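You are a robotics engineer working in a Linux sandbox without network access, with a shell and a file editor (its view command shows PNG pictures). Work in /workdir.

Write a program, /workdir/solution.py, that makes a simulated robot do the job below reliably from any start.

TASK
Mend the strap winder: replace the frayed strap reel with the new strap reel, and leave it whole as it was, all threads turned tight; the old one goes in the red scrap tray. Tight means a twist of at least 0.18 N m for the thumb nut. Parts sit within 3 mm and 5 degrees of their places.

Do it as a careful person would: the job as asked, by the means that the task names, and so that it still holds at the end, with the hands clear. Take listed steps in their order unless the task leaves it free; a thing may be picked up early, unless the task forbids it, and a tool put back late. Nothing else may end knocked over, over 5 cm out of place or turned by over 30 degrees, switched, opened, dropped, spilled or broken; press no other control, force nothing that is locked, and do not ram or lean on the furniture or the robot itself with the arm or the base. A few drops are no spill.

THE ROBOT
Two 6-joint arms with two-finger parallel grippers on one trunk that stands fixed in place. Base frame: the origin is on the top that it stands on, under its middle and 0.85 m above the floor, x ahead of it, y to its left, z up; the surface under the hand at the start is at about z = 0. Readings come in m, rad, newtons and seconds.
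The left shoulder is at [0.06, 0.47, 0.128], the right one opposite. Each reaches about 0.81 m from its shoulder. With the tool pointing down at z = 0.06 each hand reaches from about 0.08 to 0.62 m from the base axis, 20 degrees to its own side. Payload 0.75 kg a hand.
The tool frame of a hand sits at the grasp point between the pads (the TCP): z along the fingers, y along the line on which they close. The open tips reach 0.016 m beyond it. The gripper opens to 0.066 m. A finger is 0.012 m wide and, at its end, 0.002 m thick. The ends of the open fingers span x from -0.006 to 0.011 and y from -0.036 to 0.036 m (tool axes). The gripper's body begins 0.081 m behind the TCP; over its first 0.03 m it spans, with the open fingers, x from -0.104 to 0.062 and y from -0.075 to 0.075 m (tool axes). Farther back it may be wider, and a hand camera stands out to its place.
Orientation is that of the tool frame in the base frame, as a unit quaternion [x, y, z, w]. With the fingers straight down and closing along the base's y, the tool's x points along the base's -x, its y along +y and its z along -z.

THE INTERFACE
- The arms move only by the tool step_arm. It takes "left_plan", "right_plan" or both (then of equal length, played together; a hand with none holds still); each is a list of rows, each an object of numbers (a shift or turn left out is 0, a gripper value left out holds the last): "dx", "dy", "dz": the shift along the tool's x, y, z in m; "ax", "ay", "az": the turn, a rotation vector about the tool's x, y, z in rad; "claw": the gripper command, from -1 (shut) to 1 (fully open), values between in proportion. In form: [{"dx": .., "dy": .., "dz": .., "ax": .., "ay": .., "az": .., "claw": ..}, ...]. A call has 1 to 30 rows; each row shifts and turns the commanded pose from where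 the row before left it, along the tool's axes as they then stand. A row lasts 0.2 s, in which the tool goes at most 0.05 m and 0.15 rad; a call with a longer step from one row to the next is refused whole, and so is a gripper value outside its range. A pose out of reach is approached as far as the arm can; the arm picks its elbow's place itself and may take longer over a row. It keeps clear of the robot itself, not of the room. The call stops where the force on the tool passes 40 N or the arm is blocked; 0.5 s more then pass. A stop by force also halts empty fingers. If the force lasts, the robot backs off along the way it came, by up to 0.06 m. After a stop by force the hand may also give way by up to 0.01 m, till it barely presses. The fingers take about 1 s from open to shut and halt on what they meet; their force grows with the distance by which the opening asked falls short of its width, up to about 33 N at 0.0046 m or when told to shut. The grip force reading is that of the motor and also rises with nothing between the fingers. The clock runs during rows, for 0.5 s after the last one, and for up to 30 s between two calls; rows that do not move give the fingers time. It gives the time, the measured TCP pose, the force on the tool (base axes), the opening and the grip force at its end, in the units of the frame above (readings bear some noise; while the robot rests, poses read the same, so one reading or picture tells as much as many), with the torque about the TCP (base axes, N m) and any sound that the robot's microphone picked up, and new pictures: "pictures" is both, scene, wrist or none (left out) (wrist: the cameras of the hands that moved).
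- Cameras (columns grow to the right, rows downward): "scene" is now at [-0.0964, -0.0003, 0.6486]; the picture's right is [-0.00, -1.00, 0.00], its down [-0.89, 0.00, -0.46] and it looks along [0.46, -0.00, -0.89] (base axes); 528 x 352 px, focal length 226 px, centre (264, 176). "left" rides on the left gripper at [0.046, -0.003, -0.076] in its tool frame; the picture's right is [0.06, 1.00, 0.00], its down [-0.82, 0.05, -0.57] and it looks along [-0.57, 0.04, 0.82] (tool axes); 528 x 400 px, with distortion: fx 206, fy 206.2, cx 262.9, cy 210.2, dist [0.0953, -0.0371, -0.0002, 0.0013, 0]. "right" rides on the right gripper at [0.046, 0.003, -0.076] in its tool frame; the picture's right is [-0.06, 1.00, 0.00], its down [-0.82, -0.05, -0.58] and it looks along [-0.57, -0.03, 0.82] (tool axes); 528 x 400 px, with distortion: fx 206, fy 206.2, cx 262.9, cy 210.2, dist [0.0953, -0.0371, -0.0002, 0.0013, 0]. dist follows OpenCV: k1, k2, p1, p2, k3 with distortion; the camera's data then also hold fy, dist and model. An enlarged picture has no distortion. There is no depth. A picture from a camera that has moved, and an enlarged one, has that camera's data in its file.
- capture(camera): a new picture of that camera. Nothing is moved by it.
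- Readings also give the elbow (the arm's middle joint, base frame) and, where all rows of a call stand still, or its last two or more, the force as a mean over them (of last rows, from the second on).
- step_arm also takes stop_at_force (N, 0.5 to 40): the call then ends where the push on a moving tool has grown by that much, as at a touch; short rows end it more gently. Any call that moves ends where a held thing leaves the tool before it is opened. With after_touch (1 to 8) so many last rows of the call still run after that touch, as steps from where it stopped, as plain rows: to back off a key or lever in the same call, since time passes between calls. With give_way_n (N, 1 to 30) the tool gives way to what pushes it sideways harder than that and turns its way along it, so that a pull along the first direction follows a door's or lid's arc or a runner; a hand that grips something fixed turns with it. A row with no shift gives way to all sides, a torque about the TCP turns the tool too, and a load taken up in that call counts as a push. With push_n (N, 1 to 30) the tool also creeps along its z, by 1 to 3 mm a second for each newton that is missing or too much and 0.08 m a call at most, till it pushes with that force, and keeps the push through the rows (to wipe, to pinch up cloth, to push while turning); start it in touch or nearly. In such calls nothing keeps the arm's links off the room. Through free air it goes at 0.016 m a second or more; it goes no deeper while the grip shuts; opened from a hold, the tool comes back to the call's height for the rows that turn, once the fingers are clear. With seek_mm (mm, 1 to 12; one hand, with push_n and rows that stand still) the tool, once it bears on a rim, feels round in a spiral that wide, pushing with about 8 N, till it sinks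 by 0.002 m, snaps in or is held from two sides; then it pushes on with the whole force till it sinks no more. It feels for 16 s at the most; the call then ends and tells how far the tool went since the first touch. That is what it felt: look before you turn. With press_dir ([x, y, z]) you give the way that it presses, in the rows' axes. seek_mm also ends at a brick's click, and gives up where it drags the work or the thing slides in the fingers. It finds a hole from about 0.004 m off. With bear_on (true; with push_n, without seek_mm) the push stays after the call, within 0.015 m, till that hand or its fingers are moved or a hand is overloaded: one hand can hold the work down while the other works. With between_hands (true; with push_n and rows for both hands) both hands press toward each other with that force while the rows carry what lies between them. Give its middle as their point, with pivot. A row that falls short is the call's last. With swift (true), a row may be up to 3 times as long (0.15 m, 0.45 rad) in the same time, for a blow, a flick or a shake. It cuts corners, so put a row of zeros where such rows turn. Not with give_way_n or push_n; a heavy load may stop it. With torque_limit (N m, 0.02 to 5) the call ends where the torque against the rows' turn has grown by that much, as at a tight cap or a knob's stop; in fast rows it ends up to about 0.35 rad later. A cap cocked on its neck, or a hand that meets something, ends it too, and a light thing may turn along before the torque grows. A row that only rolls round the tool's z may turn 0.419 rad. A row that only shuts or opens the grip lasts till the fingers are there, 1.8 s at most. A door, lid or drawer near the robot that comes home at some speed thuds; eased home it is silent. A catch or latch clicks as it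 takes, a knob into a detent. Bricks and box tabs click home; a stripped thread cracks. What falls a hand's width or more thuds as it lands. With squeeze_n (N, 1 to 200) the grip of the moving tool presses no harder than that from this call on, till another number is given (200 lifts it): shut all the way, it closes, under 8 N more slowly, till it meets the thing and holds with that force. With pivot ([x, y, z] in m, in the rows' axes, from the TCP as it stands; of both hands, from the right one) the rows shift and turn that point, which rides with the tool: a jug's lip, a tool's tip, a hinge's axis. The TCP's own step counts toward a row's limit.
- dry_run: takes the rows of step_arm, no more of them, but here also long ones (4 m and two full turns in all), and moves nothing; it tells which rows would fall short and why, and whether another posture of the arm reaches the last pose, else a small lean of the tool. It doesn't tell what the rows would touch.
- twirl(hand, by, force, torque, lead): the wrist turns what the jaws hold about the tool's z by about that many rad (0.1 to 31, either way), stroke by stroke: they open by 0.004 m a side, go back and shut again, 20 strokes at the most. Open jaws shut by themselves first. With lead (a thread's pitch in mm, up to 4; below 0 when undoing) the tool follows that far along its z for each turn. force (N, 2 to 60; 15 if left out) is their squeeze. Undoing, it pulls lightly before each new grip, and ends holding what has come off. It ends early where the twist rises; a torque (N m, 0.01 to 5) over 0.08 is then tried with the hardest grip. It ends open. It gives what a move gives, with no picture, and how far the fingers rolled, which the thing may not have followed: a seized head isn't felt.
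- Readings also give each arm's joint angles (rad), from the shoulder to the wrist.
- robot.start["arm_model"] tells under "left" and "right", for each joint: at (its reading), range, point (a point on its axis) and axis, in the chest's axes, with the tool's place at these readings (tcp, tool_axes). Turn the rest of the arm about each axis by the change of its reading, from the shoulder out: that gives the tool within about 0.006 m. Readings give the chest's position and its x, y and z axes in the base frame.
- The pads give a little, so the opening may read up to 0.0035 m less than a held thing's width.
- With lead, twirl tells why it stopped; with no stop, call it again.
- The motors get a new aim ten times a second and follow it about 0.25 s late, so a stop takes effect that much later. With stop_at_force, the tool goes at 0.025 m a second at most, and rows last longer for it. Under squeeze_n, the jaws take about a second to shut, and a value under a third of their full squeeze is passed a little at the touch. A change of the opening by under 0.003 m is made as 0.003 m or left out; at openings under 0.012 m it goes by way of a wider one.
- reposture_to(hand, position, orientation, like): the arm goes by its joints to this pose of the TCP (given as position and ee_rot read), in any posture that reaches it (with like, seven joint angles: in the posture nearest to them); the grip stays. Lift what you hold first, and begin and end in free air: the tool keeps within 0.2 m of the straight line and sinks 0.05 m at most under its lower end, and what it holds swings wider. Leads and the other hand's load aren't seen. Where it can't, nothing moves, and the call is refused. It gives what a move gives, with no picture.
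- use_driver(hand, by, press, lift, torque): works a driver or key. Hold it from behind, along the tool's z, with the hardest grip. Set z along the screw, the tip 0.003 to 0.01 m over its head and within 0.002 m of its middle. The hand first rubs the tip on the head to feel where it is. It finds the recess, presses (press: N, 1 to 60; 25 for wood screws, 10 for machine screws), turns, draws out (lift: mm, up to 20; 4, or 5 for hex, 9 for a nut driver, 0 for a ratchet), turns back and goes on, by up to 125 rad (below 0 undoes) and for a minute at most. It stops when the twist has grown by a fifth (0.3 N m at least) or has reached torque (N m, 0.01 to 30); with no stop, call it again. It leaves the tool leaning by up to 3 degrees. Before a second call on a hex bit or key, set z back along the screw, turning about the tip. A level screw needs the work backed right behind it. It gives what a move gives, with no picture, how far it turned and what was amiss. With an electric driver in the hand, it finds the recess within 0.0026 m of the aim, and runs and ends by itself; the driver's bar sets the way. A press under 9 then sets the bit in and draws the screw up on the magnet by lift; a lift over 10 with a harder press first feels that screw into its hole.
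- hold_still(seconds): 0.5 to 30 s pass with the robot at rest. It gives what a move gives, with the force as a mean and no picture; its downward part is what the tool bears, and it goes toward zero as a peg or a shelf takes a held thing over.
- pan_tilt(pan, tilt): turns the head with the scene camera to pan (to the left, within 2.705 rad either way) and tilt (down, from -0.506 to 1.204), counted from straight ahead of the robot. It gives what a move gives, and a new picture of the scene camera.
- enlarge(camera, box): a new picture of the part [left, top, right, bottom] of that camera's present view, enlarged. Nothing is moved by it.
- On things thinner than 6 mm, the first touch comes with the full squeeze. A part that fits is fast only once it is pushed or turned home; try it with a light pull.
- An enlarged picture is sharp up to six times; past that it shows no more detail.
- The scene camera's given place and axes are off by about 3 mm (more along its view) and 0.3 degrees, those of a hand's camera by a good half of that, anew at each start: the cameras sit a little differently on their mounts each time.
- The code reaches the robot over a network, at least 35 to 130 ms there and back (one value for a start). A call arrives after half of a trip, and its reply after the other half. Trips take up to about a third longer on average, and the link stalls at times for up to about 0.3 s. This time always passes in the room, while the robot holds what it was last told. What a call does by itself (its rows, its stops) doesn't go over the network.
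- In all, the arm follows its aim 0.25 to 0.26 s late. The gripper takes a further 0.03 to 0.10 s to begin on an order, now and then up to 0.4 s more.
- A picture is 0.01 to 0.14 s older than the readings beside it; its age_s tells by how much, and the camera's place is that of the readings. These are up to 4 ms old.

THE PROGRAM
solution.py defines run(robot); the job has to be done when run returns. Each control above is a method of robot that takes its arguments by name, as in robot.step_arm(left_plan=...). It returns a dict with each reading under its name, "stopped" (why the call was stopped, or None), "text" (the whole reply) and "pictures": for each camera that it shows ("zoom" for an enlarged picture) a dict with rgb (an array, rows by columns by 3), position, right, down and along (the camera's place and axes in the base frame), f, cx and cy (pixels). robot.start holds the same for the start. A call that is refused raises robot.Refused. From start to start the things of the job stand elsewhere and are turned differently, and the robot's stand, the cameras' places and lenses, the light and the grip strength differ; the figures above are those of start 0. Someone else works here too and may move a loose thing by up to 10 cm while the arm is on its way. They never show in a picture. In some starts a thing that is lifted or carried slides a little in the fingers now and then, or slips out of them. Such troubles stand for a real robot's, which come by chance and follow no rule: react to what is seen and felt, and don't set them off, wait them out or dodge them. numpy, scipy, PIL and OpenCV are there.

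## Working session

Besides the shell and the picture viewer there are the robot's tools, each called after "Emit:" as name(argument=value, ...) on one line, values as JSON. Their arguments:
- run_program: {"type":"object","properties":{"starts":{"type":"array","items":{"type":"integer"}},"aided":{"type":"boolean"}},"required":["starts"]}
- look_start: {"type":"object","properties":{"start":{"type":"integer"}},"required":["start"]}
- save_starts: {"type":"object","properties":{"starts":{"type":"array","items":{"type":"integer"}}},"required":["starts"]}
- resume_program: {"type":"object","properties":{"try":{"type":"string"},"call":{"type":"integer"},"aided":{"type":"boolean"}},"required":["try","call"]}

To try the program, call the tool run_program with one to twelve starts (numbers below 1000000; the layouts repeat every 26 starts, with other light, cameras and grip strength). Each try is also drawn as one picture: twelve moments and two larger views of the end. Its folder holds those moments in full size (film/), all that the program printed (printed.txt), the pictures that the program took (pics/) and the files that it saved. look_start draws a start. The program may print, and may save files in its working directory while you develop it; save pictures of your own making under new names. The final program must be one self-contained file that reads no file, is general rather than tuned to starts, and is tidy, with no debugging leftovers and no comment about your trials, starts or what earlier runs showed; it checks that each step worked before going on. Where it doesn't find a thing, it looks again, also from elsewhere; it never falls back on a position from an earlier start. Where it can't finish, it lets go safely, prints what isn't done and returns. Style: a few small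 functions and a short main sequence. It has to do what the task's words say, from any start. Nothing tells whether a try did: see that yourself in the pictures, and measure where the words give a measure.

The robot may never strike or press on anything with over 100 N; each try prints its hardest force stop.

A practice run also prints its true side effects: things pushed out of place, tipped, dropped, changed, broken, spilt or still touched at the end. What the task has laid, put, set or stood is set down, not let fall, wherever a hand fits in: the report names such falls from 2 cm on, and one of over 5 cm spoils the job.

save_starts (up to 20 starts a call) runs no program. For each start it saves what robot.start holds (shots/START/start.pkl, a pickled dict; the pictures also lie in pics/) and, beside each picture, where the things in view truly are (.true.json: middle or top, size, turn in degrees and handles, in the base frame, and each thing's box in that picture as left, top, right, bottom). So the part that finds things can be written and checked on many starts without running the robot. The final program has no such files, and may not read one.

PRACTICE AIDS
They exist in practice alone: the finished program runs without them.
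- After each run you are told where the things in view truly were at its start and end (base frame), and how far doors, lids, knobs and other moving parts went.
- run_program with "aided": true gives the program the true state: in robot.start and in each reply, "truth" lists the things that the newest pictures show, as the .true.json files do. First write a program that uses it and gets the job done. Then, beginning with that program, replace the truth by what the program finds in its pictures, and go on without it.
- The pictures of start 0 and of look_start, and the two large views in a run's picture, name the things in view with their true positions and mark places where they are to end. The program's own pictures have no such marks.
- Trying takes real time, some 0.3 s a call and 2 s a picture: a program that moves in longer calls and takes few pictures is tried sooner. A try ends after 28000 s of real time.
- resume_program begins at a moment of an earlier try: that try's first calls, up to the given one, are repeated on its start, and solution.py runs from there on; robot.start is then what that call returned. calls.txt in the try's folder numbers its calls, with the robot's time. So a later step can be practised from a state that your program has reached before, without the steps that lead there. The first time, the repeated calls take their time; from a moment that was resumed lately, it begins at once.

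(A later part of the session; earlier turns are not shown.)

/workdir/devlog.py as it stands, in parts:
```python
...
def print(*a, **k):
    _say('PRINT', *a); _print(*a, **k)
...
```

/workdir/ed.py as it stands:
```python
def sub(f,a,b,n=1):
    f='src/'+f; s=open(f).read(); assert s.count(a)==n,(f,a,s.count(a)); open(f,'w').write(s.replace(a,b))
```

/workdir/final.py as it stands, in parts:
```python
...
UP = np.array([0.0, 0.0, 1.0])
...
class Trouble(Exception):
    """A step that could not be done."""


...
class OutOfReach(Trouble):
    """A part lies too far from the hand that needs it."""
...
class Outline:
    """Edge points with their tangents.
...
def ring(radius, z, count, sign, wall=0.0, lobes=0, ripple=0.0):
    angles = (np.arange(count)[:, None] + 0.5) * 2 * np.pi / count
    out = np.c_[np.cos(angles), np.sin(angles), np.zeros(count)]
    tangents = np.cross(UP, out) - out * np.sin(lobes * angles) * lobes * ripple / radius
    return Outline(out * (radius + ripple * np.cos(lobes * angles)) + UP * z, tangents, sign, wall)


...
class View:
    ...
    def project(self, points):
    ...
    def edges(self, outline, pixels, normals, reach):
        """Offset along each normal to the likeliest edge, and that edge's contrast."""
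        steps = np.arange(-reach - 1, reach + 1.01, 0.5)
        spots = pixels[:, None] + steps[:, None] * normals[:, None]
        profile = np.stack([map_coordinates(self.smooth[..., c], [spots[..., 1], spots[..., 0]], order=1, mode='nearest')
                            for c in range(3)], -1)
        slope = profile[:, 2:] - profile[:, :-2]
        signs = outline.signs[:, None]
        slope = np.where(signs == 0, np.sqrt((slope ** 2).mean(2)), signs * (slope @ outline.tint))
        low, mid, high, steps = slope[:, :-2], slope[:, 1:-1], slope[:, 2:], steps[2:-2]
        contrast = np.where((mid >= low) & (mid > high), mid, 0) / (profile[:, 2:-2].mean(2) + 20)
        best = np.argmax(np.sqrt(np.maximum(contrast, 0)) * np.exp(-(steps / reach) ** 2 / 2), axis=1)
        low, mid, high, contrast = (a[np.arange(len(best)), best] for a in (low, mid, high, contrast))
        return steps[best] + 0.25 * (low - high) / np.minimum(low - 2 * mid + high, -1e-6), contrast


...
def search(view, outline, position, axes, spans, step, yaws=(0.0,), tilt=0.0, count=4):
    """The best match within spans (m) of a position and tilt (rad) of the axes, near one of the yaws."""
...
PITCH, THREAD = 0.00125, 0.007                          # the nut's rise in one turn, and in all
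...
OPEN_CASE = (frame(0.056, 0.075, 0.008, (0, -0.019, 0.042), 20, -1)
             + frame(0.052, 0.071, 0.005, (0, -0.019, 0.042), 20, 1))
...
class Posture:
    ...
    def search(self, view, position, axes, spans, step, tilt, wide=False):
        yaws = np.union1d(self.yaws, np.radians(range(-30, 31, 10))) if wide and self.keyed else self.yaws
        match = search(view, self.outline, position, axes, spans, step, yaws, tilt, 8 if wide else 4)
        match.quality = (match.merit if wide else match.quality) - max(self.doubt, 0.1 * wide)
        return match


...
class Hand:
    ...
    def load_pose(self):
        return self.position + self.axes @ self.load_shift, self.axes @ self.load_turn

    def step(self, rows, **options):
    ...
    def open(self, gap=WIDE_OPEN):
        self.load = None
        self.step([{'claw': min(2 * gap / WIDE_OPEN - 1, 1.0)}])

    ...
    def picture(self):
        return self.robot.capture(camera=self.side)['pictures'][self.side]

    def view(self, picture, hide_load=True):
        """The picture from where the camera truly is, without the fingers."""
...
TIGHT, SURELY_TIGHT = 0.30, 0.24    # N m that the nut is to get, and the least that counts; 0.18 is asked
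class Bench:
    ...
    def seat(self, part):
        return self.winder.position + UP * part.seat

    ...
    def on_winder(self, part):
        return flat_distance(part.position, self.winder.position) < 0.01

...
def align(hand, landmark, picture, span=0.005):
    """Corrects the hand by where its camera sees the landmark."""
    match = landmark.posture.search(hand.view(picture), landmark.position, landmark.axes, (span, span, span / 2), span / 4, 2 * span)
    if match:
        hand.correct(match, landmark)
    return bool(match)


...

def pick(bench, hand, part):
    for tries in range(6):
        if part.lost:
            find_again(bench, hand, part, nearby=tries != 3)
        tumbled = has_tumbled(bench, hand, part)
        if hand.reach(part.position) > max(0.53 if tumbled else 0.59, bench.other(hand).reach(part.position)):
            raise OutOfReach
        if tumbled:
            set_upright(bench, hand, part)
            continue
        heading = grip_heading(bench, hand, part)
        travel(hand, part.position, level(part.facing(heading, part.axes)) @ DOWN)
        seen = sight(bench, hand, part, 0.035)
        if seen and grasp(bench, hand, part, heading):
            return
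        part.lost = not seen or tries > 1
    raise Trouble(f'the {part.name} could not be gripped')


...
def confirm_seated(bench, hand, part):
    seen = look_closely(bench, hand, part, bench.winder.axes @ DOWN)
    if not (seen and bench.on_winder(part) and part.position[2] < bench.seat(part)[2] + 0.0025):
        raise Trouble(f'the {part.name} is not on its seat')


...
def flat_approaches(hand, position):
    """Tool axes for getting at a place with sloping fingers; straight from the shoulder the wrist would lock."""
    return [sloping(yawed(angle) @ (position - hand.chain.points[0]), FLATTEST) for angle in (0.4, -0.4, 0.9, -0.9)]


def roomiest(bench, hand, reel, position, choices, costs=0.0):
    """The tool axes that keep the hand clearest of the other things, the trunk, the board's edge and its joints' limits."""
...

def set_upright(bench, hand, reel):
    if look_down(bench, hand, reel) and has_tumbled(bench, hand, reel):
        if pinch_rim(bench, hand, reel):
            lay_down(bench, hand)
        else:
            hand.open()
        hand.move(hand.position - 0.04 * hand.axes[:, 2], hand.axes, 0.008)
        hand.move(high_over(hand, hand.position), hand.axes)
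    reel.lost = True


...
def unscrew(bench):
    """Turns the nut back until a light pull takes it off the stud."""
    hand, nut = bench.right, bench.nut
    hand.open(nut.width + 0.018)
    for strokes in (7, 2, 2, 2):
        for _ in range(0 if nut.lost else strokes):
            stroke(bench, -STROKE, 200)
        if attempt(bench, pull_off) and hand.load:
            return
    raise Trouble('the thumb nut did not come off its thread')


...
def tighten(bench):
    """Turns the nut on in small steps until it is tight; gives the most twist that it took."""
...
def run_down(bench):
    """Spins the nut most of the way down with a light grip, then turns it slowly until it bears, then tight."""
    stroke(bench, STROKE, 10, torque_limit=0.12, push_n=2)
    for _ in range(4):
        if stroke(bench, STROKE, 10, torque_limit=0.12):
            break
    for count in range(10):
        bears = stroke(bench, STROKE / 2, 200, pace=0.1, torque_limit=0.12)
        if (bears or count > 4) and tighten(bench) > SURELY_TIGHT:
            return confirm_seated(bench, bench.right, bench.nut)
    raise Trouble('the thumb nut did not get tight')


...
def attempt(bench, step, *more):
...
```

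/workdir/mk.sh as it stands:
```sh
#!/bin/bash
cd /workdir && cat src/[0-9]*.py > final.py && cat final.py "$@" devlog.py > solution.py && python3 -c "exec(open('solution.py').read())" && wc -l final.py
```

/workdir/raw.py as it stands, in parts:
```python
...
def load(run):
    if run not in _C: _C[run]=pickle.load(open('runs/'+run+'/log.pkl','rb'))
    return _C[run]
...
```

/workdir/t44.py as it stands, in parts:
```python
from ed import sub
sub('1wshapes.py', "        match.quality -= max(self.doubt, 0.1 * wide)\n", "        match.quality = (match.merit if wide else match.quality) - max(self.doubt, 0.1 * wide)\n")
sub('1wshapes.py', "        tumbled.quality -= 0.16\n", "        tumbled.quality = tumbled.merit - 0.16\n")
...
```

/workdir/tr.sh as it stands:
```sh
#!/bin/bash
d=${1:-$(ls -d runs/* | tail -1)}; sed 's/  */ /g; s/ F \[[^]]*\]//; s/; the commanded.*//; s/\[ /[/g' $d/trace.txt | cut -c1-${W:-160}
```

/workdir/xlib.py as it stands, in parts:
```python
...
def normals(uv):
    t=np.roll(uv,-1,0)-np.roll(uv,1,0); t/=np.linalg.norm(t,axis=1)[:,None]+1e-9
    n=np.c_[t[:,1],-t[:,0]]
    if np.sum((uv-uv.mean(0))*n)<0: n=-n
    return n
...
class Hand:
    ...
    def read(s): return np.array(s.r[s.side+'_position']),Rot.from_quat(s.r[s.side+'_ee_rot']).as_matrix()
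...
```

Emit:
resume_program(try="040_start107", call=183)

```text
start 107: the program ran to its end; ended at 953 s after 457 calls; force stops 0; side effects: none; picture: runs/044_start107/film.png
truly, at the start (base frame, m): new strap reel middle [0.333, -0.198, 0.027], turned -43.0 degrees; winder cover middle [0.363, -0.03, 0.056], turned -90.0 degrees; thumb nut middle [0.363, -0.011, 0.076], turned -90.0 degrees; red scrap tray top [0.395, 0.17, 0.013], turned -90.0 degrees; stain spray trigger middle [0.503, 0.153, 0.183], turned to -0.0 degrees (shut 0.0, open 18.0); scrap tray middle [0.395, 0.17, 0.02], turned -90.0 degrees; winder case middle [0.363, -0.03, 0.045], turned -90.0 degrees; winder board middle [0.333, -0.03, 0.012], turned -90.0 degrees; stain spray middle [0.535, 0.158, 0.118], turned -170.0 degrees; rechargeable battery middle [0.498, -0.16, 0.025], turned -90.0 degrees; rechargeable battery middle [0.498, -0.22, 0.025], turned -90.0 degrees; rechargeable battery middle [0.51, -0.13, 0.025], turned -90.0 degrees; rechargeable battery middle [0.51, -0.19, 0.025], turned -90.0 degrees; grater drum middle [0.38, -0.43, 0.135], turned to 0.0 degrees (shut 0.0, open 360.0); soap flaker crank middle [0.293, -0.43, 0.098], turned to 0.0 degrees (shut 0.0, open 360.0); sprayer pump handle middle [0.63, 0.02, 0.241], slid to 0.0 (shut 0.0, open 0.09)
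truly, at the end (base frame, m): winder cover middle [0.363, -0.029, 0.056], turned -90.0 degrees; thumb nut middle [0.363, -0.011, 0.083], turned 35.0 degrees; frayed strap reel middle [0.399, 0.173, 0.031], turned -88.0 degrees; red scrap tray top [0.395, 0.17, 0.013], turned -90.0 degrees; winder case middle [0.363, -0.03, 0.045], turned -90.0 degrees; winder board middle [0.333, -0.03, 0.012], turned -90.0 degrees; scrap tray middle [0.395, 0.17, 0.02], turned -90.0 degrees; rechargeable battery middle [0.51, -0.13, 0.025], turned -90.0 degrees; rechargeable battery middle [0.498, -0.16, 0.025], turned -90.0 degrees; stain spray trigger middle [0.503, 0.153, 0.183], turned to -0.0 degrees (shut 0.0, open 18.0); rechargeable battery middle [0.51, -0.19, 0.025], turned -90.0 degrees; stain spray middle [0.535, 0.158, 0.118], turned -170.0 degrees; rechargeable battery middle [0.498, -0.22, 0.025], turned -90.0 degrees; pressure sprayer middle [0.63, 0.013, 0.105], turned 90.0 degrees; sprayer pump handle middle [0.63, 0.02, 0.241], slid to 0.0 (shut 0.0, open 0.09); charger lid middle [0.65, -0.17, 0.072], turned to -0.0 degrees (shut 0.0, open 100.0)
truly, parts that move: stain spray trigger turns from 0 (shut) to 18 (open) degrees: -0 at the start, -0 to -0 on the way, -0 at the end; grater drum turns from 0 (shut) to 360 (open) degrees: 0 at the start, 0 to 0 on the way, 0 at the end; soap flaker crank turns from 0 (shut) to 360 (open) degrees: 0 at the start, 0 to 0 on the way, 0 at the end; sprayer pump handle slides from 0 (shut) to 90 (open) mm: 0 at the start, 0 to 0 on the way, 0 at the end; first charger contact slides from 0 (shut) to 4 (open) mm: -0 at the start, -0 to -0 on the way, -0 at the end; flake drawer slides from 0 (shut) to 80 (open) mm: 0 at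 the start, 0 to 0 on the way, 0 at the end; sprayer trigger button slides from 0 (shut) to 4 (open) mm: -0 at the start, -0 to -0 on the way, -0 at the end; charger lid turns from 0 (shut) to 100 (open) degrees: -0 at the start, -0 to -0 on the way, -0 at the end
Trouble: the thumb nut did not go over the stud and needs a new grip.
```

```bash
cd /workdir && ./tr.sh | grep -E "DROPPED|RESULT|PRINT|STOP|tip_over|Error|look_down|see find" | grep -v FAIL| cut -c1-150 | head -60
```

```text
 197 319.9 DROPPED [20. 20.] None
 200 323.1 see look_down NUT q0.93 s1.00 at [263.2 -93.6 2.3] d [1.1 3. -32.7] rot [-0. -0. 10.7] 
 230 368.9 RESULT True None None
 245 385.3 DROPPED [-10. -10.] None
 248 389.2 see look_down OVERTURNED_NUT q0.92 s1.00 at [317.7 -49.1 53.5] d [-31.2 -29.2 18.5] rot [-0. -0. 8.9] 
 255 397.1 tip_over right
 287 450.5 tip_over right
 342 539.5 RESULT True None None
 356 556.4 DROPPED [-30. -30.] None
 359 559.5 see look_down NUT q0.82 s1.00 at [330.1 -36.4 53.3] d [-0.3 3.4 18.3] rot [-0. -0. 8.] 
 380 585.7 RESULT True None None
 395 603.5 DROPPED [-57. -50.] None
 398 606.5 see look_down LYING_NUT q0.81 s1.00 at [297.3 -55.1 13.7] d [-5.1 5.4 -21.3] rot [0. -0. -2.2] 
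 403 612.0 see look_down LYING_NUT q0.71 s1.00 at [298.7 -2.6 9.9] d [1.4 52.5 -25.1] rot [-0. 0. 3.4] 
 404 612.0 see find NUT q0.99 s1.00 at [254.1 -113.2 4.3] d [-43.2 -58. -30.7] rot [0. -0. 18.7] 
 423 638.9 RESULT True None None
 437 655.6 DROPPED [-4. -2.] None
 440 658.6 see look_down OVERTURNED_NUT q0.94 s1.00 at [326. -43.8 52.6] d [-27.7 -30.7 17.6] rot [-0. 0. 20.4] 
 447 666.5 tip_over right
 479 720.2 tip_over right
 525 789.0 RESULT True None None
 539 805.1 DROPPED [-20. -15.] None
 542 809.0 see look_down NUT q0.68 s1.00 at [331.8 -29. 63.1] d [-8. -4.5 28.1] rot [-0. -0. -11.7] 
 543 809.0 see find NUT q0.74 s1.00 at [356.4 -32.5 29.3] d [16.6 -8. -5.7] rot [-0. -0. -9.8] 
 543 809.0 see find LYING_NUT q0.88 s1.00 at [326.2 -29.4 64. ] d [-13.6 -4.8 29. ] rot [-0. 0. -17.8] 
 548 818.7 see look_down NUT q0.73 s1.00 at [332.1 -28.9 61.4] d [5.9 0.5 26.4] rot [0. 0. 4.6] 
 548 818.7 see look_down LYING_NUT q0.68 s1.00 at [297.7 -55. -12.9] d [-28.5 -25.6 -47.9] rot [0. 0. 30.3] 
 549 818.7 see find NUT q0.75 s1.00 at [350. -31.8 37.9] d [23.7 -2.4 2.9] rot [-0. -0. 9.4] 
 549 818.7 see find LYING_NUT q0.88 s1.00 at [320.5 -28.8 71.7] d [-5.7 0.6 36.7] rot [-0. 0. -0.2] 
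 554 828.6 see look_down NUT q0.71 s1.00 at [332.3 -29.1 60.8] d [11.8 -0.3 25.8] rot [-0. 0. 6.] 
 554 828.6 see look_down LYING_NUT q0.93 s1.00 at [301.5 -58.7 -18.6] d [-19. -29.9 -53.6] rot [-0. -0. 18.7] 
 557 831.0 see find OVERTURNED_NUT q0.66 s1.00 at [411.4 -146.2 62. ] d [109.9 -87.5 27. ] rot [-0. -0. -5.] 
 557 831.0 see find NUT q0.67 s1.00 at [371.8 -34.4 7.4] d [70.3 24.4 -27.6] rot [-0. -0. -8.4] 
 557 831.0 see find LYING_NUT q0.72 s1.00 at [393.3 -116.7 45.7] d [91.8 -58. 10.7] rot [-0. -0. 62.] 
 559 839.2 see find NUT q0.73 s1.00 at [376.3 -35.6 1.3] d [74.9 23.1 -33.7] rot [-0. 0. 9.] 
 559 839.2 see find LYING_NUT q0.82 s1.00 at [332.2 -29.9 56. ] d [30.7 28.8 21. ] rot [0. 0. 5.7] 
 579 874.5 PRINT Trouble: the thumb nut did not go over the stud and needs a new grip.
 601 901.0 RESULT True None None
 616 920.8 DROPPED [-65. -60.] None
 620 923.9 see find OVERTURNED_NUT q0.66 s1.00 at [214.7 -86.9 -0.1] d [-78.9 -17.3 -35.1] rot [0. -0. 3.9] 
 620 923.9 see find NUT q0.96 s1.00 at [215.6 -87.1 -4.3] d [-78.1 -17.6 -39.3] rot [0. -0. 4.7] 
 640 953.2 RESULT True None None
```

```bash
cd /workdir && cat > t45.py <<'EOF'
import glob,pickle,numpy as np
n=0
for f in sorted(glob.glob('runs/*/log.pkl')):
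    try: log=pickle.load(open(f,'rb'))
    except Exception as e: continue
    log=log[0] if isinstance(log,tuple) else log
    last={}; has=False
    for i,(name,kw,d) in enumerate(log):
        for t in d.get('truth') or []:
            has=True
            if t['name'] in('new strap reel','scrap tray','winder case','winder cover','thumb nut','frayed strap reel') and 'centre' in t:
                c=np.array(t['centre'])
                if t['name'] in last:
                    j,c0=last[t['name']]
                    held=any(min(l[2].get('left_finger_gap',1),l[2].get('right_finger_gap',1))<0.046 and min(np.linalg.norm((np.array(l[2][s+'_position'])-c0)[:2]) for s in('left','right'))<0.04 for l in log[max(j-3,0):i+1] if 'left_position' in l[2])
                    if np.linalg.norm((c-c0)[:2])>0.015 and not held and abs(c[2]-c0[2])<0.003:
                        print(f,t['name'],'calls',j,i,'t',log[j][2].get('t'),d.get('t'),c0,c)
                        for l in log[j:i+1][-5:]: print('    ',l[0],l[2].get('t'),l[2].get('right_position'),l[2].get('left_position'))
                last[t['name']]=(i,c)
    n+=has
print(n)
EOF
python3 t45.py | head -50; grep -l "see sight NEW_REEL.*FAIL" runs/*/trace.txt
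```

```text
runs/018_start1/log.pkl thumb nut calls 214 215 t 320.5 322.5 [0.2   0.048 0.018] [0.235 0.106 0.018]
     step_arm 320.5 [0.1992, 0.0454, 0.1408] [0.1906, 0.3531, 0.249]
     step_arm 322.5 [0.2028, 0.0421, 0.0576] [0.1906, 0.3531, 0.249]
runs/019_start1/log.pkl thumb nut calls 3 4 t 320.6 322.5 [0.2   0.048 0.018] [0.235 0.106 0.018]
     step_arm 320.6 [0.1996, 0.0455, 0.1406] [0.1903, 0.3531, 0.2487]
     step_arm 322.5 [0.2051, 0.0434, 0.0589] [0.1903, 0.3531, 0.2487]
runs/020_start24/log.pkl new strap reel calls 141 142 t 230.6 232.4 [ 0.254 -0.282  0.027] [ 0.214 -0.274  0.027]
     step_arm 230.6 [0.2514, -0.2859, 0.1405] [0.1876, 0.3589, 0.2529]
     step_arm 232.4 [0.2536, -0.2796, 0.0746] [0.1875, 0.359, 0.2528]
runs/021_start37/log.pkl thumb nut calls 231 232 t 354.9 356.9 [ 0.362 -0.184  0.018] [ 0.31  -0.278  0.018]
     step_arm 354.9 [0.3646, -0.1853, 0.1414] [0.1909, 0.3508, 0.2496]
     step_arm 356.9 [0.3604, -0.1823, 0.0601] [0.1909, 0.3508, 0.2496]
runs/023_start37/log.pkl thumb nut calls 4 5 t 356.2 358.2 [ 0.362 -0.184  0.018] [ 0.31  -0.278  0.018]
     step_arm 356.2 [0.362, -0.1843, 0.1403] [0.1907, 0.3507, 0.2496]
     step_arm 358.2 [0.3612, -0.1851, 0.0587] [0.1906, 0.3507, 0.2496]
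runs/026_start29/log.pkl thumb nut calls 135 136 t 338.9 340.1 [ 0.246 -0.116  0.018] [ 0.227 -0.118  0.018]
     step_arm 338.9 [0.3219, -0.0333, 0.1336] [0.1964, 0.3533, 0.2492]
     step_arm 340.1 [0.322, -0.0332, 0.1353] [0.1965, 0.3533, 0.2492]
58
runs/020_start24/trace.txt
```

```bash
cd /workdir && ./mk.sh && python3 - <<'EOF'
import re,ast,collections
s=open('final.py').read()
for i,l in enumerate(s.split('\n'),1):
    if len(l)>120: print(i,len(l),l.strip()[:150])
t=ast.parse(s)
names=collections.Counter(re.findall(r'[A-Za-z_][A-Za-z_0-9]*',s))
print('once:',[n.name for n in ast.walk(t) if isinstance(n,(ast.FunctionDef,ast.ClassDef)) and names[n.name]<2],[n.id for n in ast.walk(t) if isinstance(n,ast.Name) and isinstance(n.ctx,ast.Store) and names[n.id]<2], [n.attr for n in ast.walk(t) if isinstance(n,ast.Attribute) and isinstance(n.ctx,ast.Store) and names[n.attr]<2])
for f in ast.walk(t):
    if isinstance(f,ast.FunctionDef):
        used={n.id for n in ast.walk(f) if isinstance(n,ast.Name) and isinstance(n.ctx,ast.Load)}
        un=[a.arg for a in f.args.args if a.arg not in used and a.arg!='self']+[n.id for n in ast.walk(f) if isinstance(n,ast.Name) and isinstance(n.ctx,ast.Store) and n.id not in used and n.id!='_']
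        if un: print('unused in',f.name,un)
EOF
grep -n -i -E "trial|run [0-9]|start [0-9]|debug|truth|todo|open\(['\"]" final.py
```

```text
1304 final.py
116 123 return Outline(points, np.repeat((stops - starts) / np.linalg.norm(stops - starts, axis=1)[:, None], count, 0), *style)
185 121 profile = np.stack([map_coordinates(self.smooth[..., c], [spots[..., 1], spots[..., 0]], order=1, mode='nearest')
308 125 stripes = ring(0.045, 0.006, 64, 1) + ring(0.045, 0.008, 64, -1) + ring(0.045, 0.016, 64, 1) + ring(0.045, 0.018, 64, -1)
322 125 hub = hub[np.linalg.norm((hub.points + rays * (0.022 - hub.points[:, 2:]) / rays[:, 2:])[:, :2], axis=1) > 0.046]
711 123 corners = bench.overview.project(centre + (np.array(spans) + 0.07) * np.array(list(product((-1, 1), (-1, 1), (0, 1)))))
734 122 case = search(view, OPEN_CASE, bench.winder.position, bench.winder.axes, (0.01, 0.01, 0.005), 0.0025, (0.0, 0.05))
766 133 match = landmark.posture.search(hand.view(picture), landmark.position, landmark.axes, (span, span, span / 2), span / 4, 2 * span)
1047 124 """The tool axes that keep the hand clearest of the other things, the trunk, the board's edge and its joints' limits."""
1094 121 axes = roomiest(bench, hand, reel, spot + UP * 0.04, [choice @ hub_up for choice in flat_approaches(hand, spot)])
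1167 122 if not (align(hand, bench.winder, hand.picture()) and hand.load_pose[0][2] > bench.seat(nut)[2] + THREAD + 0.003):
1304 124 print('Not done: ' + ', '.join(step.__name__.replace('_', ' ') for step in steps) if steps else 'The winder is mended.')
once: ['run', '__add__', '__getitem__', '__lt__', '__bool__'] [] []
```

```bash
cd /workdir && cat > t46.py <<'EOF'
from ed import sub
sub('1vision.py', """    return Outline(points, np.repeat((stops - starts) / np.linalg.norm(stops - starts, axis=1)[:, None], count, 0), *style)
""", """    tangents = (stops - starts) / np.linalg.norm(stops - starts, axis=1)[:, None]
    return Outline(points, np.repeat(tangents, count, 0), *style)
""")
sub('1vision.py', """        spots = pixels[:, None] + steps[:, None] * normals[:, None]
        profile = np.stack([map_coordinates(self.smooth[..., c], [spots[..., 1], spots[..., 0]], order=1, mode='nearest')
                            for c in range(3)], -1)
""", """        spots = np.moveaxis(pixels[:, None] + steps[:, None] * normals[:, None], -1, 0)[::-1]
        profile = np.stack([map_coordinates(self.smooth[..., c], spots, order=1, mode='nearest') for c in range(3)], -1)
""")
sub('1wshapes.py', """    stripes = ring(0.045, 0.006, 64, 1) + ring(0.045, 0.008, 64, -1) + ring(0.045, 0.016, 64, 1) + ring(0.045, 0.018, 64, -1)
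""", """    stripes = (ring(0.045, 0.006, 64, 1) + ring(0.045, 0.008, 64, -1)
               + ring(0.045, 0.016, 64, 1) + ring(0.045, 0.018, 64, -1))
""")
sub('1wshapes.py', """            hub = hub[np.linalg.norm((hub.points + rays * (0.022 - hub.points[:, 2:]) / rays[:, 2:])[:, :2], axis=1) > 0.046]
""", """            crossings = hub.points + rays * (0.022 - hub.points[:, 2:]) / rays[:, 2:]
            hub = hub[np.linalg.norm(crossings[:, :2], axis=1) > 0.046]
""")
sub('3job.py', """    corners = bench.overview.project(centre + (np.array(spans) + 0.07) * np.array(list(product((-1, 1), (-1, 1), (0, 1)))))
""", """    signs = np.array(list(product((-1, 1), (-1, 1), (0, 1))))
    corners = bench.overview.project(centre + (np.array(spans) + 0.07) * signs)
""")
sub('3job.py', """        case = search(view, OPEN_CASE, bench.winder.position, bench.winder.axes, (0.01, 0.01, 0.005), 0.0025, (0.0, 0.05))
""", """        case = search(view, OPEN_CASE, bench.winder.position, bench.winder.axes, (0.01, 0.01, 0.005), 0.0025, (0, 0.05))
""")
sub('3job.py', """    match = landmark.posture.search(hand.view(picture), landmark.position, landmark.axes, (span, span, span / 2), span / 4, 2 * span)
""", """    spans = span, span, span / 2
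    match = landmark.posture.search(hand.view(picture), landmark.position, landmark.axes, spans, span / 4, 2 * span)
""")
sub('3job.py', '''    """The tool axes that keep the hand clearest of the other things, the trunk, the board's edge and its joints' limits."""
''', '''    """The tool axes that keep clearest of the other things, the trunk, the board's edge and the joints' limits."""
''')
sub('3job.py', """        axes = roomiest(bench, hand, reel, spot + UP * 0.04, [choice @ hub_up for choice in flat_approaches(hand, spot)])
""", """        choices = [choice @ hub_up for choice in flat_approaches(hand, spot)]
        axes = roomiest(bench, hand, reel, spot + UP * 0.04, choices)
""")
sub('3job.py', """        if not (align(hand, bench.winder, hand.picture()) and hand.load_pose[0][2] > bench.seat(nut)[2] + THREAD + 0.003):
""", """        seen = align(hand, bench.winder, hand.picture())
        if not seen or hand.load_pose[0][2] < bench.seat(nut)[2] + THREAD + 0.003:
""")
sub('3job.py', """    print('Not done: ' + ', '.join(step.__name__.replace('_', ' ') for step in steps) if steps else 'The winder is mended.')
""", """    undone = ', '.join(step.__name__.replace('_', ' ') for step in steps)
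    print(f'Not done: {undone}.' if undone else 'The winder is mended.')
""")
sub('3job.py', """        if (bears or count > 4) and tighten(bench) > SURELY_TIGHT:
            return confirm_seated(bench, bench.right, bench.nut)
""", """        twist = tighten(bench) if bears or count > 4 else 0.0
        if twist > SURELY_TIGHT:
            print(f'The thumb nut took a twist of {twist:.2f} N m.')
            return confirm_seated(bench, bench.right, bench.nut)
""")
sub('3job.py', "            raise OutOfReach\n", "            raise OutOfReach(f'the {part.name} is too far from the {hand.side} hand')\n")
sub('3job.py', """        if attempt(bench, pull_off) and hand.load:
            return
""", """        pulled = attempt(bench, pull_off)
        if (pulled and hand.load) or not (nut.lost or bench.on_winder(nut)):
            return
""")
sub('2arm.py', '''    """A step''', '''    """A step''') if False else None
sub('3job.py', '''def pick(bench, hand, part):
''', '''def pick(bench, hand, part):
    """Gets a part into the fingers, wherever it has come to lie."""
''')
sub('3job.py', '''def set_upright(bench, hand, reel):
''', '''def set_upright(bench, hand, reel):
    """Lays a tumbled reel flat with its hub up; it has to be found anew afterwards."""
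''')
EOF
python3 t46.py && ./mk.sh && cp final.py solution.py && awk 'length>120' solution.py | wc -l && rm -rf src_045 && cp -r src src_045 && sed -n '/^def unscrew/,/^def feel_twist/p' solution.py
```

```text
1316 final.py
0
def unscrew(bench):
    """Turns the nut back until a light pull takes it off the stud."""
    hand, nut = bench.right, bench.nut
    hand.open(nut.width + 0.018)
    for strokes in (7, 2, 2, 2):
        for _ in range(0 if nut.lost else strokes):
            stroke(bench, -STROKE, 200)
        pulled = attempt(bench, pull_off)
        if (pulled and hand.load) or not (nut.lost or bench.on_winder(nut)):
            return
    raise Trouble('the thumb nut did not come off its thread')


def feel_twist(hand):
```

Emit:
run_program(starts=[114,115,116,117,118,119,120,121,122,123,124,125])

```text
start 114: the program ran to its end; ended at 496 s after 282 calls; force stops 0; side effects: none; picture: runs/045_start114/film.png
truly, at the start (base frame, m): new strap reel middle [0.417, -0.234, 0.027], turned 111.0 degrees; winder cover middle [0.363, -0.03, 0.056], turned -90.0 degrees; thumb nut middle [0.363, -0.011, 0.076], turned -90.0 degrees; red scrap tray top [0.395, 0.17, 0.013], turned -90.0 degrees; stain spray trigger middle [0.503, 0.153, 0.183], turned to -0.0 degrees (shut 0.0, open 18.0); winder case middle [0.363, -0.03, 0.045], turned -90.0 degrees; winder board middle [0.333, -0.03, 0.012], turned -90.0 degrees; scrap tray middle [0.395, 0.17, 0.02], turned -90.0 degrees; rechargeable battery middle [0.498, -0.16, 0.025], turned -90.0 degrees; stain spray middle [0.535, 0.158, 0.118], turned -170.0 degrees; rechargeable battery middle [0.51, -0.13, 0.025], turned -90.0 degrees; rechargeable battery middle [0.498,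 -0.22, 0.025], turned -90.0 degrees; rechargeable battery middle [0.51, -0.19, 0.025], turned -90.0 degrees; grater drum middle [0.38, -0.43, 0.135], turned to 0.0 degrees (shut 0.0, open 360.0); sprayer pump handle middle [0.63, 0.02, 0.241], slid to 0.0 (shut 0.0, open 0.09); soap flaker crank middle [0.293, -0.43, 0.098], turned to 0.0 degrees (shut 0.0, open 360.0)
truly, at the end (base frame, m): new strap reel middle [0.362, -0.013, 0.031], turned 111.0 degrees; winder cover middle [0.362, -0.031, 0.056], turned -90.0 degrees; thumb nut middle [0.362, -0.012, 0.076], turned 38.0 degrees; frayed strap reel middle [0.399, 0.169, 0.031], turned -88.0 degrees; red scrap tray top [0.395, 0.17, 0.013], turned -90.0 degrees; soap flaker crank middle [0.293, -0.43, 0.098], turned to 0.0 degrees (shut 0.0, open 360.0); grater drum middle [0.38, -0.43, 0.135], turned to 0.0 degrees (shut 0.0, open 360.0); flake drawer middle [0.371, -0.43, 0.027], slid to 0.0 (shut 0.0, open 0.08); scrubbing brush middle [0.27, 0.57, 0.019], turned -70.0 degrees; strap winder leaflet middle [0.474, 0.478, 0.133], turned -90.0 degrees; scrap tray middle [0.395, 0.17, 0.02], turned -90.0 degrees; stain spray trigger middle [0.503, 0.153, 0.183], turned to -0.0 degrees (shut 0.0, open 18.0); rechargeable battery middle [0.498, -0.22, 0.025], turned -90.0 degrees; rechargeable battery middle [0.51, -0.19, 0.025], turned -90.0 degrees; rechargeable battery middle [0.498, -0.16, 0.025], turned -90.0 degrees; stain spray middle [0.535, 0.158, 0.118], turned -170.0 degrees
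truly, parts that move: stain spray trigger turns from 0 (shut) to 18 (open) degrees: -0 at the start, -0 to -0 on the way, -0 at the end; grater drum turns from 0 (shut) to 360 (open) degrees: 0 at the start, 0 to 0 on the way, 0 at the end; sprayer pump handle slides from 0 (shut) to 90 (open) mm: 0 at the start, 0 to 0 on the way, 0 at the end; soap flaker crank turns from 0 (shut) to 360 (open) degrees: 0 at the start, 0 to 0 on the way, 0 at the end; sprayer trigger button slides from 0 (shut) to 4 (open) mm: -0 at the start, -0 to -0 on the way, -0 at the end; flake drawer slides from 0 (shut) to 80 (open) mm: 0 at the start, 0 to 0 on the way, 0 at the end; charger lid turns from 0 (shut) to 100 (open) degrees: -0 at the start, -0 to -0 on the way, -0 at the end; first charger contact slides from 0 (shut) to 4 (open) mm: -0 at the start, -0 to -0 on the way, -0 at the end
The thumb nut took a twist of 0.31 N m.
The winder is mended.

start 115: the program ran to its end; ended at 450 s after 267 calls; force stops 0; side effects: none; picture: runs/045_start115/film.png
truly, at the start (base frame, m): new strap reel middle [0.352, -0.299, 0.027], turned -165.0 degrees; winder cover middle [0.363, -0.03, 0.056], turned -90.0 degrees; thumb nut middle [0.363, -0.011, 0.076], turned -90.0 degrees; red scrap tray top [0.395, 0.17, 0.013], turned -90.0 degrees; stain spray trigger middle [0.503, 0.153, 0.183], turned to -0.0 degrees (shut 0.0, open 18.0); scrap tray middle [0.395, 0.17, 0.02], turned -90.0 degrees; winder case middle [0.363, -0.03, 0.045], turned -90.0 degrees; stain spray middle [0.535, 0.158, 0.118], turned -170.0 degrees; winder board middle [0.333, -0.03, 0.012], turned -90.0 degrees; rechargeable battery middle [0.498, -0.16, 0.025], turned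 -90.0 degrees; rechargeable battery middle [0.498, -0.22, 0.025], turned -90.0 degrees; rechargeable battery middle [0.51, -0.19, 0.025], turned -90.0 degrees; rechargeable battery middle [0.51, -0.13, 0.025], turned -90.0 degrees; soap flaker crank middle [0.293, -0.43, 0.098], turned to 0.0 degrees (shut 0.0, open 360.0); sprayer pump handle middle [0.63, 0.02, 0.241], slid to 0.0 (shut 0.0, open 0.09); sprayer trigger button middle [0.63, -0.038, 0.21], slid to -0.0 (shut 0.0, open 0.004)
truly, at the end (base frame, m): new strap reel middle [0.363, -0.012, 0.031], turned 103.0 degrees; winder cover middle [0.363, -0.03, 0.056], turned -91.0 degrees; thumb nut middle [0.363, -0.011, 0.076], turned -15.0 degrees; frayed strap reel middle [0.396, 0.168, 0.031], turned -86.0 degrees; red scrap tray top [0.395, 0.17, 0.013], turned -90.0 degrees; soap flaker crank middle [0.293, -0.43, 0.098], turned to 0.0 degrees (shut 0.0, open 360.0); grater drum middle [0.38, -0.43, 0.135], turned to 0.0 degrees (shut 0.0, open 360.0); flake drawer middle [0.371, -0.43, 0.027], slid to 0.0 (shut 0.0, open 0.08); scrubbing brush middle [0.27, 0.57, 0.019], turned -70.0 degrees; strap winder leaflet middle [0.474, 0.478, 0.133], turned -90.0 degrees; scrap tray middle [0.395, 0.17, 0.02], turned -90.0 degrees; stain spray trigger middle [0.503, 0.153, 0.183], turned to -0.0 degrees (shut 0.0, open 18.0); rechargeable battery middle [0.498, -0.22, 0.025], turned -90.0 degrees; rechargeable battery middle [0.51, -0.19, 0.025], turned -90.0 degrees; rechargeable battery middle [0.498, -0.16, 0.025], turned -90.0 degrees; winder case middle [0.363, -0.03, 0.045], turned -91.0 degrees
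truly, parts that move: stain spray trigger turns from 0 (shut) to 18 (open) degrees: -0 at the start, -0 to -0 on the way, -0 at the end; soap flaker crank turns from 0 (shut) to 360 (open) degrees: 0 at the start, 0 to 0 on the way, 0 at the end; sprayer pump handle slides from 0 (shut) to 90 (open) mm: 0 at the start, 0 to 0 on the way, 0 at the end; sprayer trigger button slides from 0 (shut) to 4 (open) mm: -0 at the start, -0 to -0 on the way, -0 at the end; flake drawer slides from 0 (shut) to 80 (open) mm: 0 at the start, 0 to 0 on the way, 0 at the end; charger lid turns from 0 (shut) to 100 (open) degrees: -0 at the start, -0 to -0 on the way, -0 at the end; first charger contact slides from 0 (shut) to 4 (open) mm: -0 at the start, -0 to -0 on the way, -0 at the end; fourth charger contact slides from 0 (shut) to 4 (open) mm: -0 at the start, -0 to -0 on the way, -0 at the end
The thumb nut took a twist of 0.30 N m.
The winder is mended.

start 116: the program ran to its end; ended at 474 s after 276 calls; force stops 0; side effects: none; picture: runs/045_start116/film.png
truly, at the start (base frame, m): new strap reel middle [0.302, -0.178, 0.027], turned 88.0 degrees; winder cover middle [0.363, -0.03, 0.056], turned -90.0 degrees; thumb nut middle [0.363, -0.011, 0.076], turned -90.0 degrees; red scrap tray top [0.395, 0.17, 0.013], turned -90.0 degrees; stain spray trigger middle [0.503, 0.153, 0.183], turned to -0.0 degrees (shut 0.0, open 18.0); scrap tray middle [0.395, 0.17, 0.02], turned -90.0 degrees; winder case middle [0.363, -0.03, 0.045], turned -90.0 degrees; stain spray middle [0.535, 0.158, 0.118], turned -170.0 degrees; winder board middle [0.333, -0.03, 0.012], turned -90.0 degrees; rechargeable battery middle [0.498, -0.16, 0.025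], turned -90.0 degrees; rechargeable battery middle [0.498, -0.22, 0.025], turned -90.0 degrees; rechargeable battery middle [0.51, -0.19, 0.025], turned -90.0 degrees; rechargeable battery middle [0.51, -0.13, 0.025], turned -90.0 degrees; soap flaker crank middle [0.293, -0.43, 0.098], turned to 0.0 degrees (shut 0.0, open 360.0); sprayer pump handle middle [0.63, 0.02, 0.241], slid to 0.0 (shut 0.0, open 0.09); sprayer trigger button middle [0.63, -0.038, 0.21], slid to -0.0 (shut 0.0, open 0.004)
truly, at the end (base frame, m): new strap reel middle [0.362, -0.011, 0.031], turned 89.0 degrees; winder cover middle [0.363, -0.029, 0.056], turned -90.0 degrees; thumb nut middle [0.362, -0.011, 0.076], turned -27.0 degrees; frayed strap reel middle [0.398, 0.163, 0.031], turned -90.0 degrees; red scrap tray top [0.395, 0.17, 0.013], turned -90.0 degrees; soap flaker crank middle [0.293, -0.43, 0.098], turned to 0.0 degrees (shut 0.0, open 360.0); grater drum middle [0.38, -0.43, 0.135], turned to 0.0 degrees (shut 0.0, open 360.0); flake drawer middle [0.371, -0.43, 0.027], slid to 0.0 (shut 0.0, open 0.08); scrubbing brush middle [0.27, 0.57, 0.019], turned -70.0 degrees; strap winder leaflet middle [0.474, 0.478, 0.133], turned -90.0 degrees; scrap tray middle [0.395, 0.17, 0.02], turned -90.0 degrees; stain spray trigger middle [0.503, 0.153, 0.183], turned to -0.0 degrees (shut 0.0, open 18.0); rechargeable battery middle [0.498, -0.22, 0.025], turned -90.0 degrees; rechargeable battery middle [0.51, -0.19, 0.025], turned -90.0 degrees; rechargeable battery middle [0.498, -0.16, 0.025], turned -90.0 degrees; winder case middle [0.362, -0.03, 0.045], turned -90.0 degrees
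truly, parts that move: stain spray trigger turns from 0 (shut) to 18 (open) degrees: -0 at the start, -0 to -0 on the way, -0 at the end; soap flaker crank turns from 0 (shut) to 360 (open) degrees: 0 at the start, 0 to 0 on the way, 0 at the end; sprayer pump handle slides from 0 (shut) to 90 (open) mm: 0 at the start, 0 to 0 on the way, 0 at the end; sprayer trigger button slides from 0 (shut) to 4 (open) mm: -0 at the start, -0 to -0 on the way, -0 at the end; flake drawer slides from 0 (shut) to 80 (open) mm: 0 at the start, 0 to 0 on the way, 0 at the end; charger lid turns from 0 (shut) to 100 (open) degrees: -0 at the start, -0 to -0 on the way, -0 at the end; first charger contact slides from 0 (shut) to 4 (open) mm: -0 at the start, -0 to -0 on the way, -0 at the end; fourth charger contact slides from 0 (shut) to 4 (open) mm: -0 at the start, -0 to -0 on the way, -0 at the end
Trouble: the frayed reel slipped out of the fingers.
The thumb nut took a twist of 0.34 N m.
The winder is mended.

start 117: the program ran to its end; ended at 596 s after 315 calls; force stops 0; side effects: none; picture: runs/045_start117/film.png
truly, at the start (base frame, m): new strap reel middle [0.338, -0.281, 0.027], turned -37.0 degrees; winder cover middle [0.363, -0.03, 0.056], turned -90.0 degrees; thumb nut middle [0.363, -0.011, 0.076], turned -90.0 degrees; red scrap tray top [0.395, 0.17, 0.013], turned -90.0 degrees; stain spray trigger middle [0.503, 0.153, 0.183], turned to -0.0 degrees (shut 0.0, open 18.0); grater drum middle [0.38, -0.43, 0.135], turned to 0.0 degrees (shut 0.0, open 360.0); scrap tray middle [0.395, 0.17, 0.02], turned -90.0 degrees; rechargeable battery middle [0.498, -0.22, 0.025], turned -90.0 degrees; soap flaker crank middle [0.293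, -0.43, 0.098], turned to 0.0 degrees (shut 0.0, open 360.0); rechargeable battery middle [0.51, -0.19, 0.025], turned -90.0 degrees; stain spray middle [0.535, 0.158, 0.118], turned -170.0 degrees; rechargeable battery middle [0.498, -0.16, 0.025], turned -90.0 degrees; winder case middle [0.363, -0.03, 0.045], turned -90.0 degrees; winder board middle [0.333, -0.03, 0.012], turned -90.0 degrees; rechargeable battery middle [0.51, -0.13, 0.025], turned -90.0 degrees; flake drawer middle [0.371, -0.43, 0.027], slid to 0.0 (shut 0.0, open 0.08)
truly, at the end (base frame, m): new strap reel middle [0.362, -0.011, 0.031], turned -128.0 degrees; winder cover middle [0.363, -0.031, 0.056], turned -90.0 degrees; thumb nut middle [0.363, -0.012, 0.076], turned 30.0 degrees; frayed strap reel middle [0.397, 0.171, 0.031], turned -85.0 degrees; red scrap tray top [0.395, 0.17, 0.013], turned -90.0 degrees; soap flaker crank middle [0.293, -0.43, 0.098], turned to 0.0 degrees (shut 0.0, open 360.0); grater drum middle [0.38, -0.43, 0.135], turned to 0.0 degrees (shut 0.0, open 360.0); flake drawer middle [0.371, -0.43, 0.027], slid to 0.0 (shut 0.0, open 0.08); scrubbing brush middle [0.27, 0.57, 0.019], turned -70.0 degrees; strap winder leaflet middle [0.474, 0.478, 0.133], turned -90.0 degrees; scrap tray middle [0.395, 0.17, 0.02], turned -90.0 degrees; stain spray trigger middle [0.503, 0.153, 0.183], turned to -0.0 degrees (shut 0.0, open 18.0); rechargeable battery middle [0.498, -0.22, 0.025], turned -90.0 degrees; rechargeable battery middle [0.51, -0.19, 0.025], turned -90.0 degrees; rechargeable battery middle [0.498, -0.16, 0.025], turned -90.0 degrees; winder case middle [0.363, -0.031, 0.045], turned -90.0 degrees
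truly, parts that move: stain spray trigger turns from 0 (shut) to 18 (open) degrees: -0 at the start, -0 to -0 on the way, -0 at the end; grater drum turns from 0 (shut) to 360 (open) degrees: 0 at the start, 0 to 0 on the way, 0 at the end; soap flaker crank turns from 0 (shut) to 360 (open) degrees: 0 at the start, 0 to 0 on the way, 0 at the end; flake drawer slides from 0 (shut) to 80 (open) mm: 0 at the start, 0 to 0 on the way, 0 at the end; charger lid turns from 0 (shut) to 100 (open) degrees: -0 at the start, -0 to -0 on the way, -0 at the end; sprayer trigger button slides from 0 (shut) to 4 (open) mm: -0 at the start, -0 to -0 on the way, -0 at the end; sprayer pump handle slides from 0 (shut) to 90 (open) mm: 0 at the start, 0 to 0 on the way, 0 at the end; first charger contact slides from 0 (shut) to 4 (open) mm: -0 at the start, -0 to -0 on the way, -0 at the end
Trouble: the frayed reel slipped out of the fingers.
The thumb nut took a twist of 0.32 N m.
The winder is mended.

start 118: the program ran to its end; ended at 465 s after 279 calls; force stops 0; side effects: none; picture: runs/045_start118/film.png
truly, at the start (base frame, m): new strap reel middle [0.366, -0.282, 0.027], turned -124.0 degrees; winder cover middle [0.363, -0.03, 0.056], turned -90.0 degrees; thumb nut middle [0.363, -0.011, 0.076], turned -90.0 degrees; red scrap tray top [0.395, 0.17, 0.013], turned -90.0 degrees; stain spray trigger middle [0.503, 0.153, 0.183], turned to -0.0 degrees (shut 0.0, open 18.0); scrap tray middle [0.395, 0.17, 0.02], turned -90.0 degrees; winder case middle [0.363, -0.03, 0.045], turned -90.0 degrees; stain spray middle [0.535, 0.158, 0.118], turned -170.0 degrees; winder board middle [0.333, -0.03, 0.012], turned -90.0 degrees; sprayer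 pump handle middle [0.63, 0.02, 0.241], slid to 0.0 (shut 0.0, open 0.09); soap flaker crank middle [0.293, -0.43, 0.098], turned to 0.0 degrees (shut 0.0, open 360.0); rechargeable battery middle [0.498, -0.16, 0.025], turned -90.0 degrees; rechargeable battery middle [0.498, -0.22, 0.025], turned -90.0 degrees; sprayer trigger button middle [0.63, -0.038, 0.21], slid to -0.0 (shut 0.0, open 0.004); rechargeable battery middle [0.51, -0.19, 0.025], turned -90.0 degrees; rechargeable battery middle [0.51, -0.13, 0.025], turned -90.0 degrees
truly, at the end (base frame, m): new strap reel middle [0.362, -0.012, 0.031], turned 147.0 degrees; winder cover middle [0.363, -0.03, 0.056], turned -89.0 degrees; thumb nut middle [0.363, -0.011, 0.076], turned -33.0 degrees; frayed strap reel middle [0.396, 0.169, 0.031], turned -91.0 degrees; red scrap tray top [0.395, 0.17, 0.013], turned -90.0 degrees; soap flaker crank middle [0.293, -0.43, 0.098], turned to 0.0 degrees (shut 0.0, open 360.0); grater drum middle [0.38, -0.43, 0.135], turned to 0.0 degrees (shut 0.0, open 360.0); flake drawer middle [0.371, -0.43, 0.027], slid to 0.0 (shut 0.0, open 0.08); scrubbing brush middle [0.27, 0.57, 0.019], turned -70.0 degrees; strap winder leaflet middle [0.474, 0.478, 0.133], turned -90.0 degrees; scrap tray middle [0.395, 0.17, 0.02], turned -90.0 degrees; stain spray trigger middle [0.503, 0.153, 0.183], turned to -0.0 degrees (shut 0.0, open 18.0); rechargeable battery middle [0.498, -0.22, 0.025], turned -90.0 degrees; rechargeable battery middle [0.51, -0.19, 0.025], turned -90.0 degrees; rechargeable battery middle [0.498, -0.16, 0.025], turned -90.0 degrees; winder case middle [0.363, -0.03, 0.045], turned -89.0 degrees
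truly, parts that move: stain spray trigger turns from 0 (shut) to 18 (open) degrees: -0 at the start, -0 to -0 on the way, -0 at the end; sprayer pump handle slides from 0 (shut) to 90 (open) mm: 0 at the start, 0 to 0 on the way, 0 at the end; soap flaker crank turns from 0 (shut) to 360 (open) degrees: 0 at the start, 0 to 0 on the way, 0 at the end; sprayer trigger button slides from 0 (shut) to 4 (open) mm: -0 at the start, -0 to -0 on the way, -0 at the end; flake drawer slides from 0 (shut) to 80 (open) mm: 0 at the start, 0 to 0 on the way, 0 at the end; first charger contact slides from 0 (shut) to 4 (open) mm: -0 at the start, -0 to -0 on the way, -0 at the end; charger lid turns from 0 (shut) to 100 (open) degrees: -0 at the start, -0 to -0 on the way, -0 at the end; grater drum turns from 0 (shut) to 360 (open) degrees: 0 at the start, 0 to 0 on the way, 0 at the end
The thumb nut took a twist of 0.33 N m.
The winder is mended.

start 119: the program ran to its end; ended at 515 s after 291 calls; force stops 0; side effects: none; picture: runs/045_start119/film.png
truly, at the start (base frame, m): new strap reel middle [0.282, -0.324, 0.027], turned 73.0 degrees; winder cover middle [0.313, -0.08, 0.056], turned -90.0 degrees; thumb nut middle [0.313, -0.061, 0.076], turned -90.0 degrees; red scrap tray top [0.345, 0.12, 0.013], turned -90.0 degrees; stain spray trigger middle [0.453, 0.103, 0.183], turned to -0.0 degrees (shut 0.0, open 18.0); stain spray middle [0.485, 0.108, 0.118], turned -170.0 degrees; rechargeable battery middle [0.448, -0.27, 0.025], turned -90.0 degrees; rechargeable battery middle [0.46, -0.24, 0.025], turned -90.0 degrees; scrap tray middle [0.345, 0.12, 0.02], turned -90.0 degrees; rechargeable battery middle [0.448, -0.21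, 0.025], turned -90.0 degrees; rechargeable battery middle [0.46, -0.18, 0.025], turned -90.0 degrees; grater drum middle [0.33, -0.48, 0.135], turned to 0.0 degrees (shut 0.0, open 360.0); winder case middle [0.313, -0.08, 0.045], turned -90.0 degrees; sprayer pump handle middle [0.58, -0.03, 0.241], slid to 0.0 (shut 0.0, open 0.09); charger lid middle [0.6, -0.22, 0.072], turned to -0.0 degrees (shut 0.0, open 100.0); winder board middle [0.283, -0.08, 0.012], turned -90.0 degrees
truly, at the end (base frame, m): new strap reel middle [0.312, -0.061, 0.031], turned -21.0 degrees; winder cover middle [0.312, -0.081, 0.056], turned -90.0 degrees; thumb nut middle [0.313, -0.062, 0.076], turned -41.0 degrees; frayed strap reel middle [0.349, 0.12, 0.031], turned -91.0 degrees; red scrap tray top [0.345, 0.12, 0.013], turned -90.0 degrees; soap flaker crank middle [0.243, -0.48, 0.098], turned to 0.0 degrees (shut 0.0, open 360.0); scrubbing brush middle [0.22, 0.52, 0.019], turned -70.0 degrees; strap winder leaflet middle [0.424, 0.428, 0.133], turned -90.0 degrees; flake drawer middle [0.321, -0.48, 0.027], slid to 0.0 (shut 0.0, open 0.08); rechargeable battery middle [0.448, -0.27, 0.025], turned -90.0 degrees; scrap tray middle [0.345, 0.12, 0.02], turned -90.0 degrees; stain spray trigger middle [0.453, 0.103, 0.183], turned to -0.0 degrees (shut 0.0, open 18.0); rechargeable battery middle [0.46, -0.24, 0.025], turned -90.0 degrees; winder case middle [0.312, -0.081, 0.045], turned -90.0 degrees; rechargeable battery middle [0.448, -0.21, 0.025], turned -90.0 degrees; winder board middle [0.283, -0.08, 0.012], turned -90.0 degrees
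truly, parts that move: stain spray trigger turns from 0 (shut) to 18 (open) degrees: -0 at the start, -0 to -0 on the way, -0 at the end; grater drum turns from 0 (shut) to 360 (open) degrees: 0 at the start, 0 to 0 on the way, 0 at the end; sprayer pump handle slides from 0 (shut) to 90 (open) mm: 0 at the start, 0 to 0 on the way, 0 at the end; charger lid turns from 0 (shut) to 100 (open) degrees: -0 at the start, -0 to -0 on the way, -0 at the end; soap flaker crank turns from 0 (shut) to 360 (open) degrees: 0 at the start, 0 to 0 on the way, 0 at the end; flake drawer slides from 0 (shut) to 80 (open) mm: 0 at the start, 0 to 0 on the way, 0 at the end; sprayer trigger button slides from 0 (shut) to 4 (open) mm: -0 at the start, -0 to -0 on the way, -0 at the end; fourth charger contact slides from 0 (shut) to 4 (open) mm: -0 at the start, -0 to -0 on the way, -0 at the end
The thumb nut took a twist of 0.32 N m.
The winder is mended.

start 120: the program ran to its end; ended at 449 s after 271 calls; force stops 0; side effects: none; picture: runs/045_start120/film.png
truly, at the start (base frame, m): new strap reel middle [0.36, -0.204, 0.027], turned -36.0 degrees; winder cover middle [0.363, -0.03, 0.056], turned -90.0 degrees; thumb nut middle [0.363, -0.011, 0.076], turned -90.0 degrees; red scrap tray top [0.395, 0.17, 0.013], turned -90.0 degrees; stain spray trigger middle [0.503, 0.153, 0.183], turned to -0.0 degrees (shut 0.0, open 18.0); scrap tray middle [0.395, 0.17, 0.02], turned -90.0 degrees; winder case middle [0.363, -0.03, 0.045], turned -90.0 degrees; stain spray middle [0.535, 0.158, 0.118], turned -170.0 degrees; winder board middle [0.333, -0.03, 0.012], turned -90.0 degrees; rechargeable battery middle [0.498, -0.16, 0.025], turned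 -90.0 degrees; rechargeable battery middle [0.498, -0.22, 0.025], turned -90.0 degrees; rechargeable battery middle [0.51, -0.19, 0.025], turned -90.0 degrees; rechargeable battery middle [0.51, -0.13, 0.025], turned -90.0 degrees; soap flaker crank middle [0.293, -0.43, 0.098], turned to 0.0 degrees (shut 0.0, open 360.0); sprayer pump handle middle [0.63, 0.02, 0.241], slid to 0.0 (shut 0.0, open 0.09); sprayer trigger button middle [0.63, -0.038, 0.21], slid to -0.0 (shut 0.0, open 0.004)
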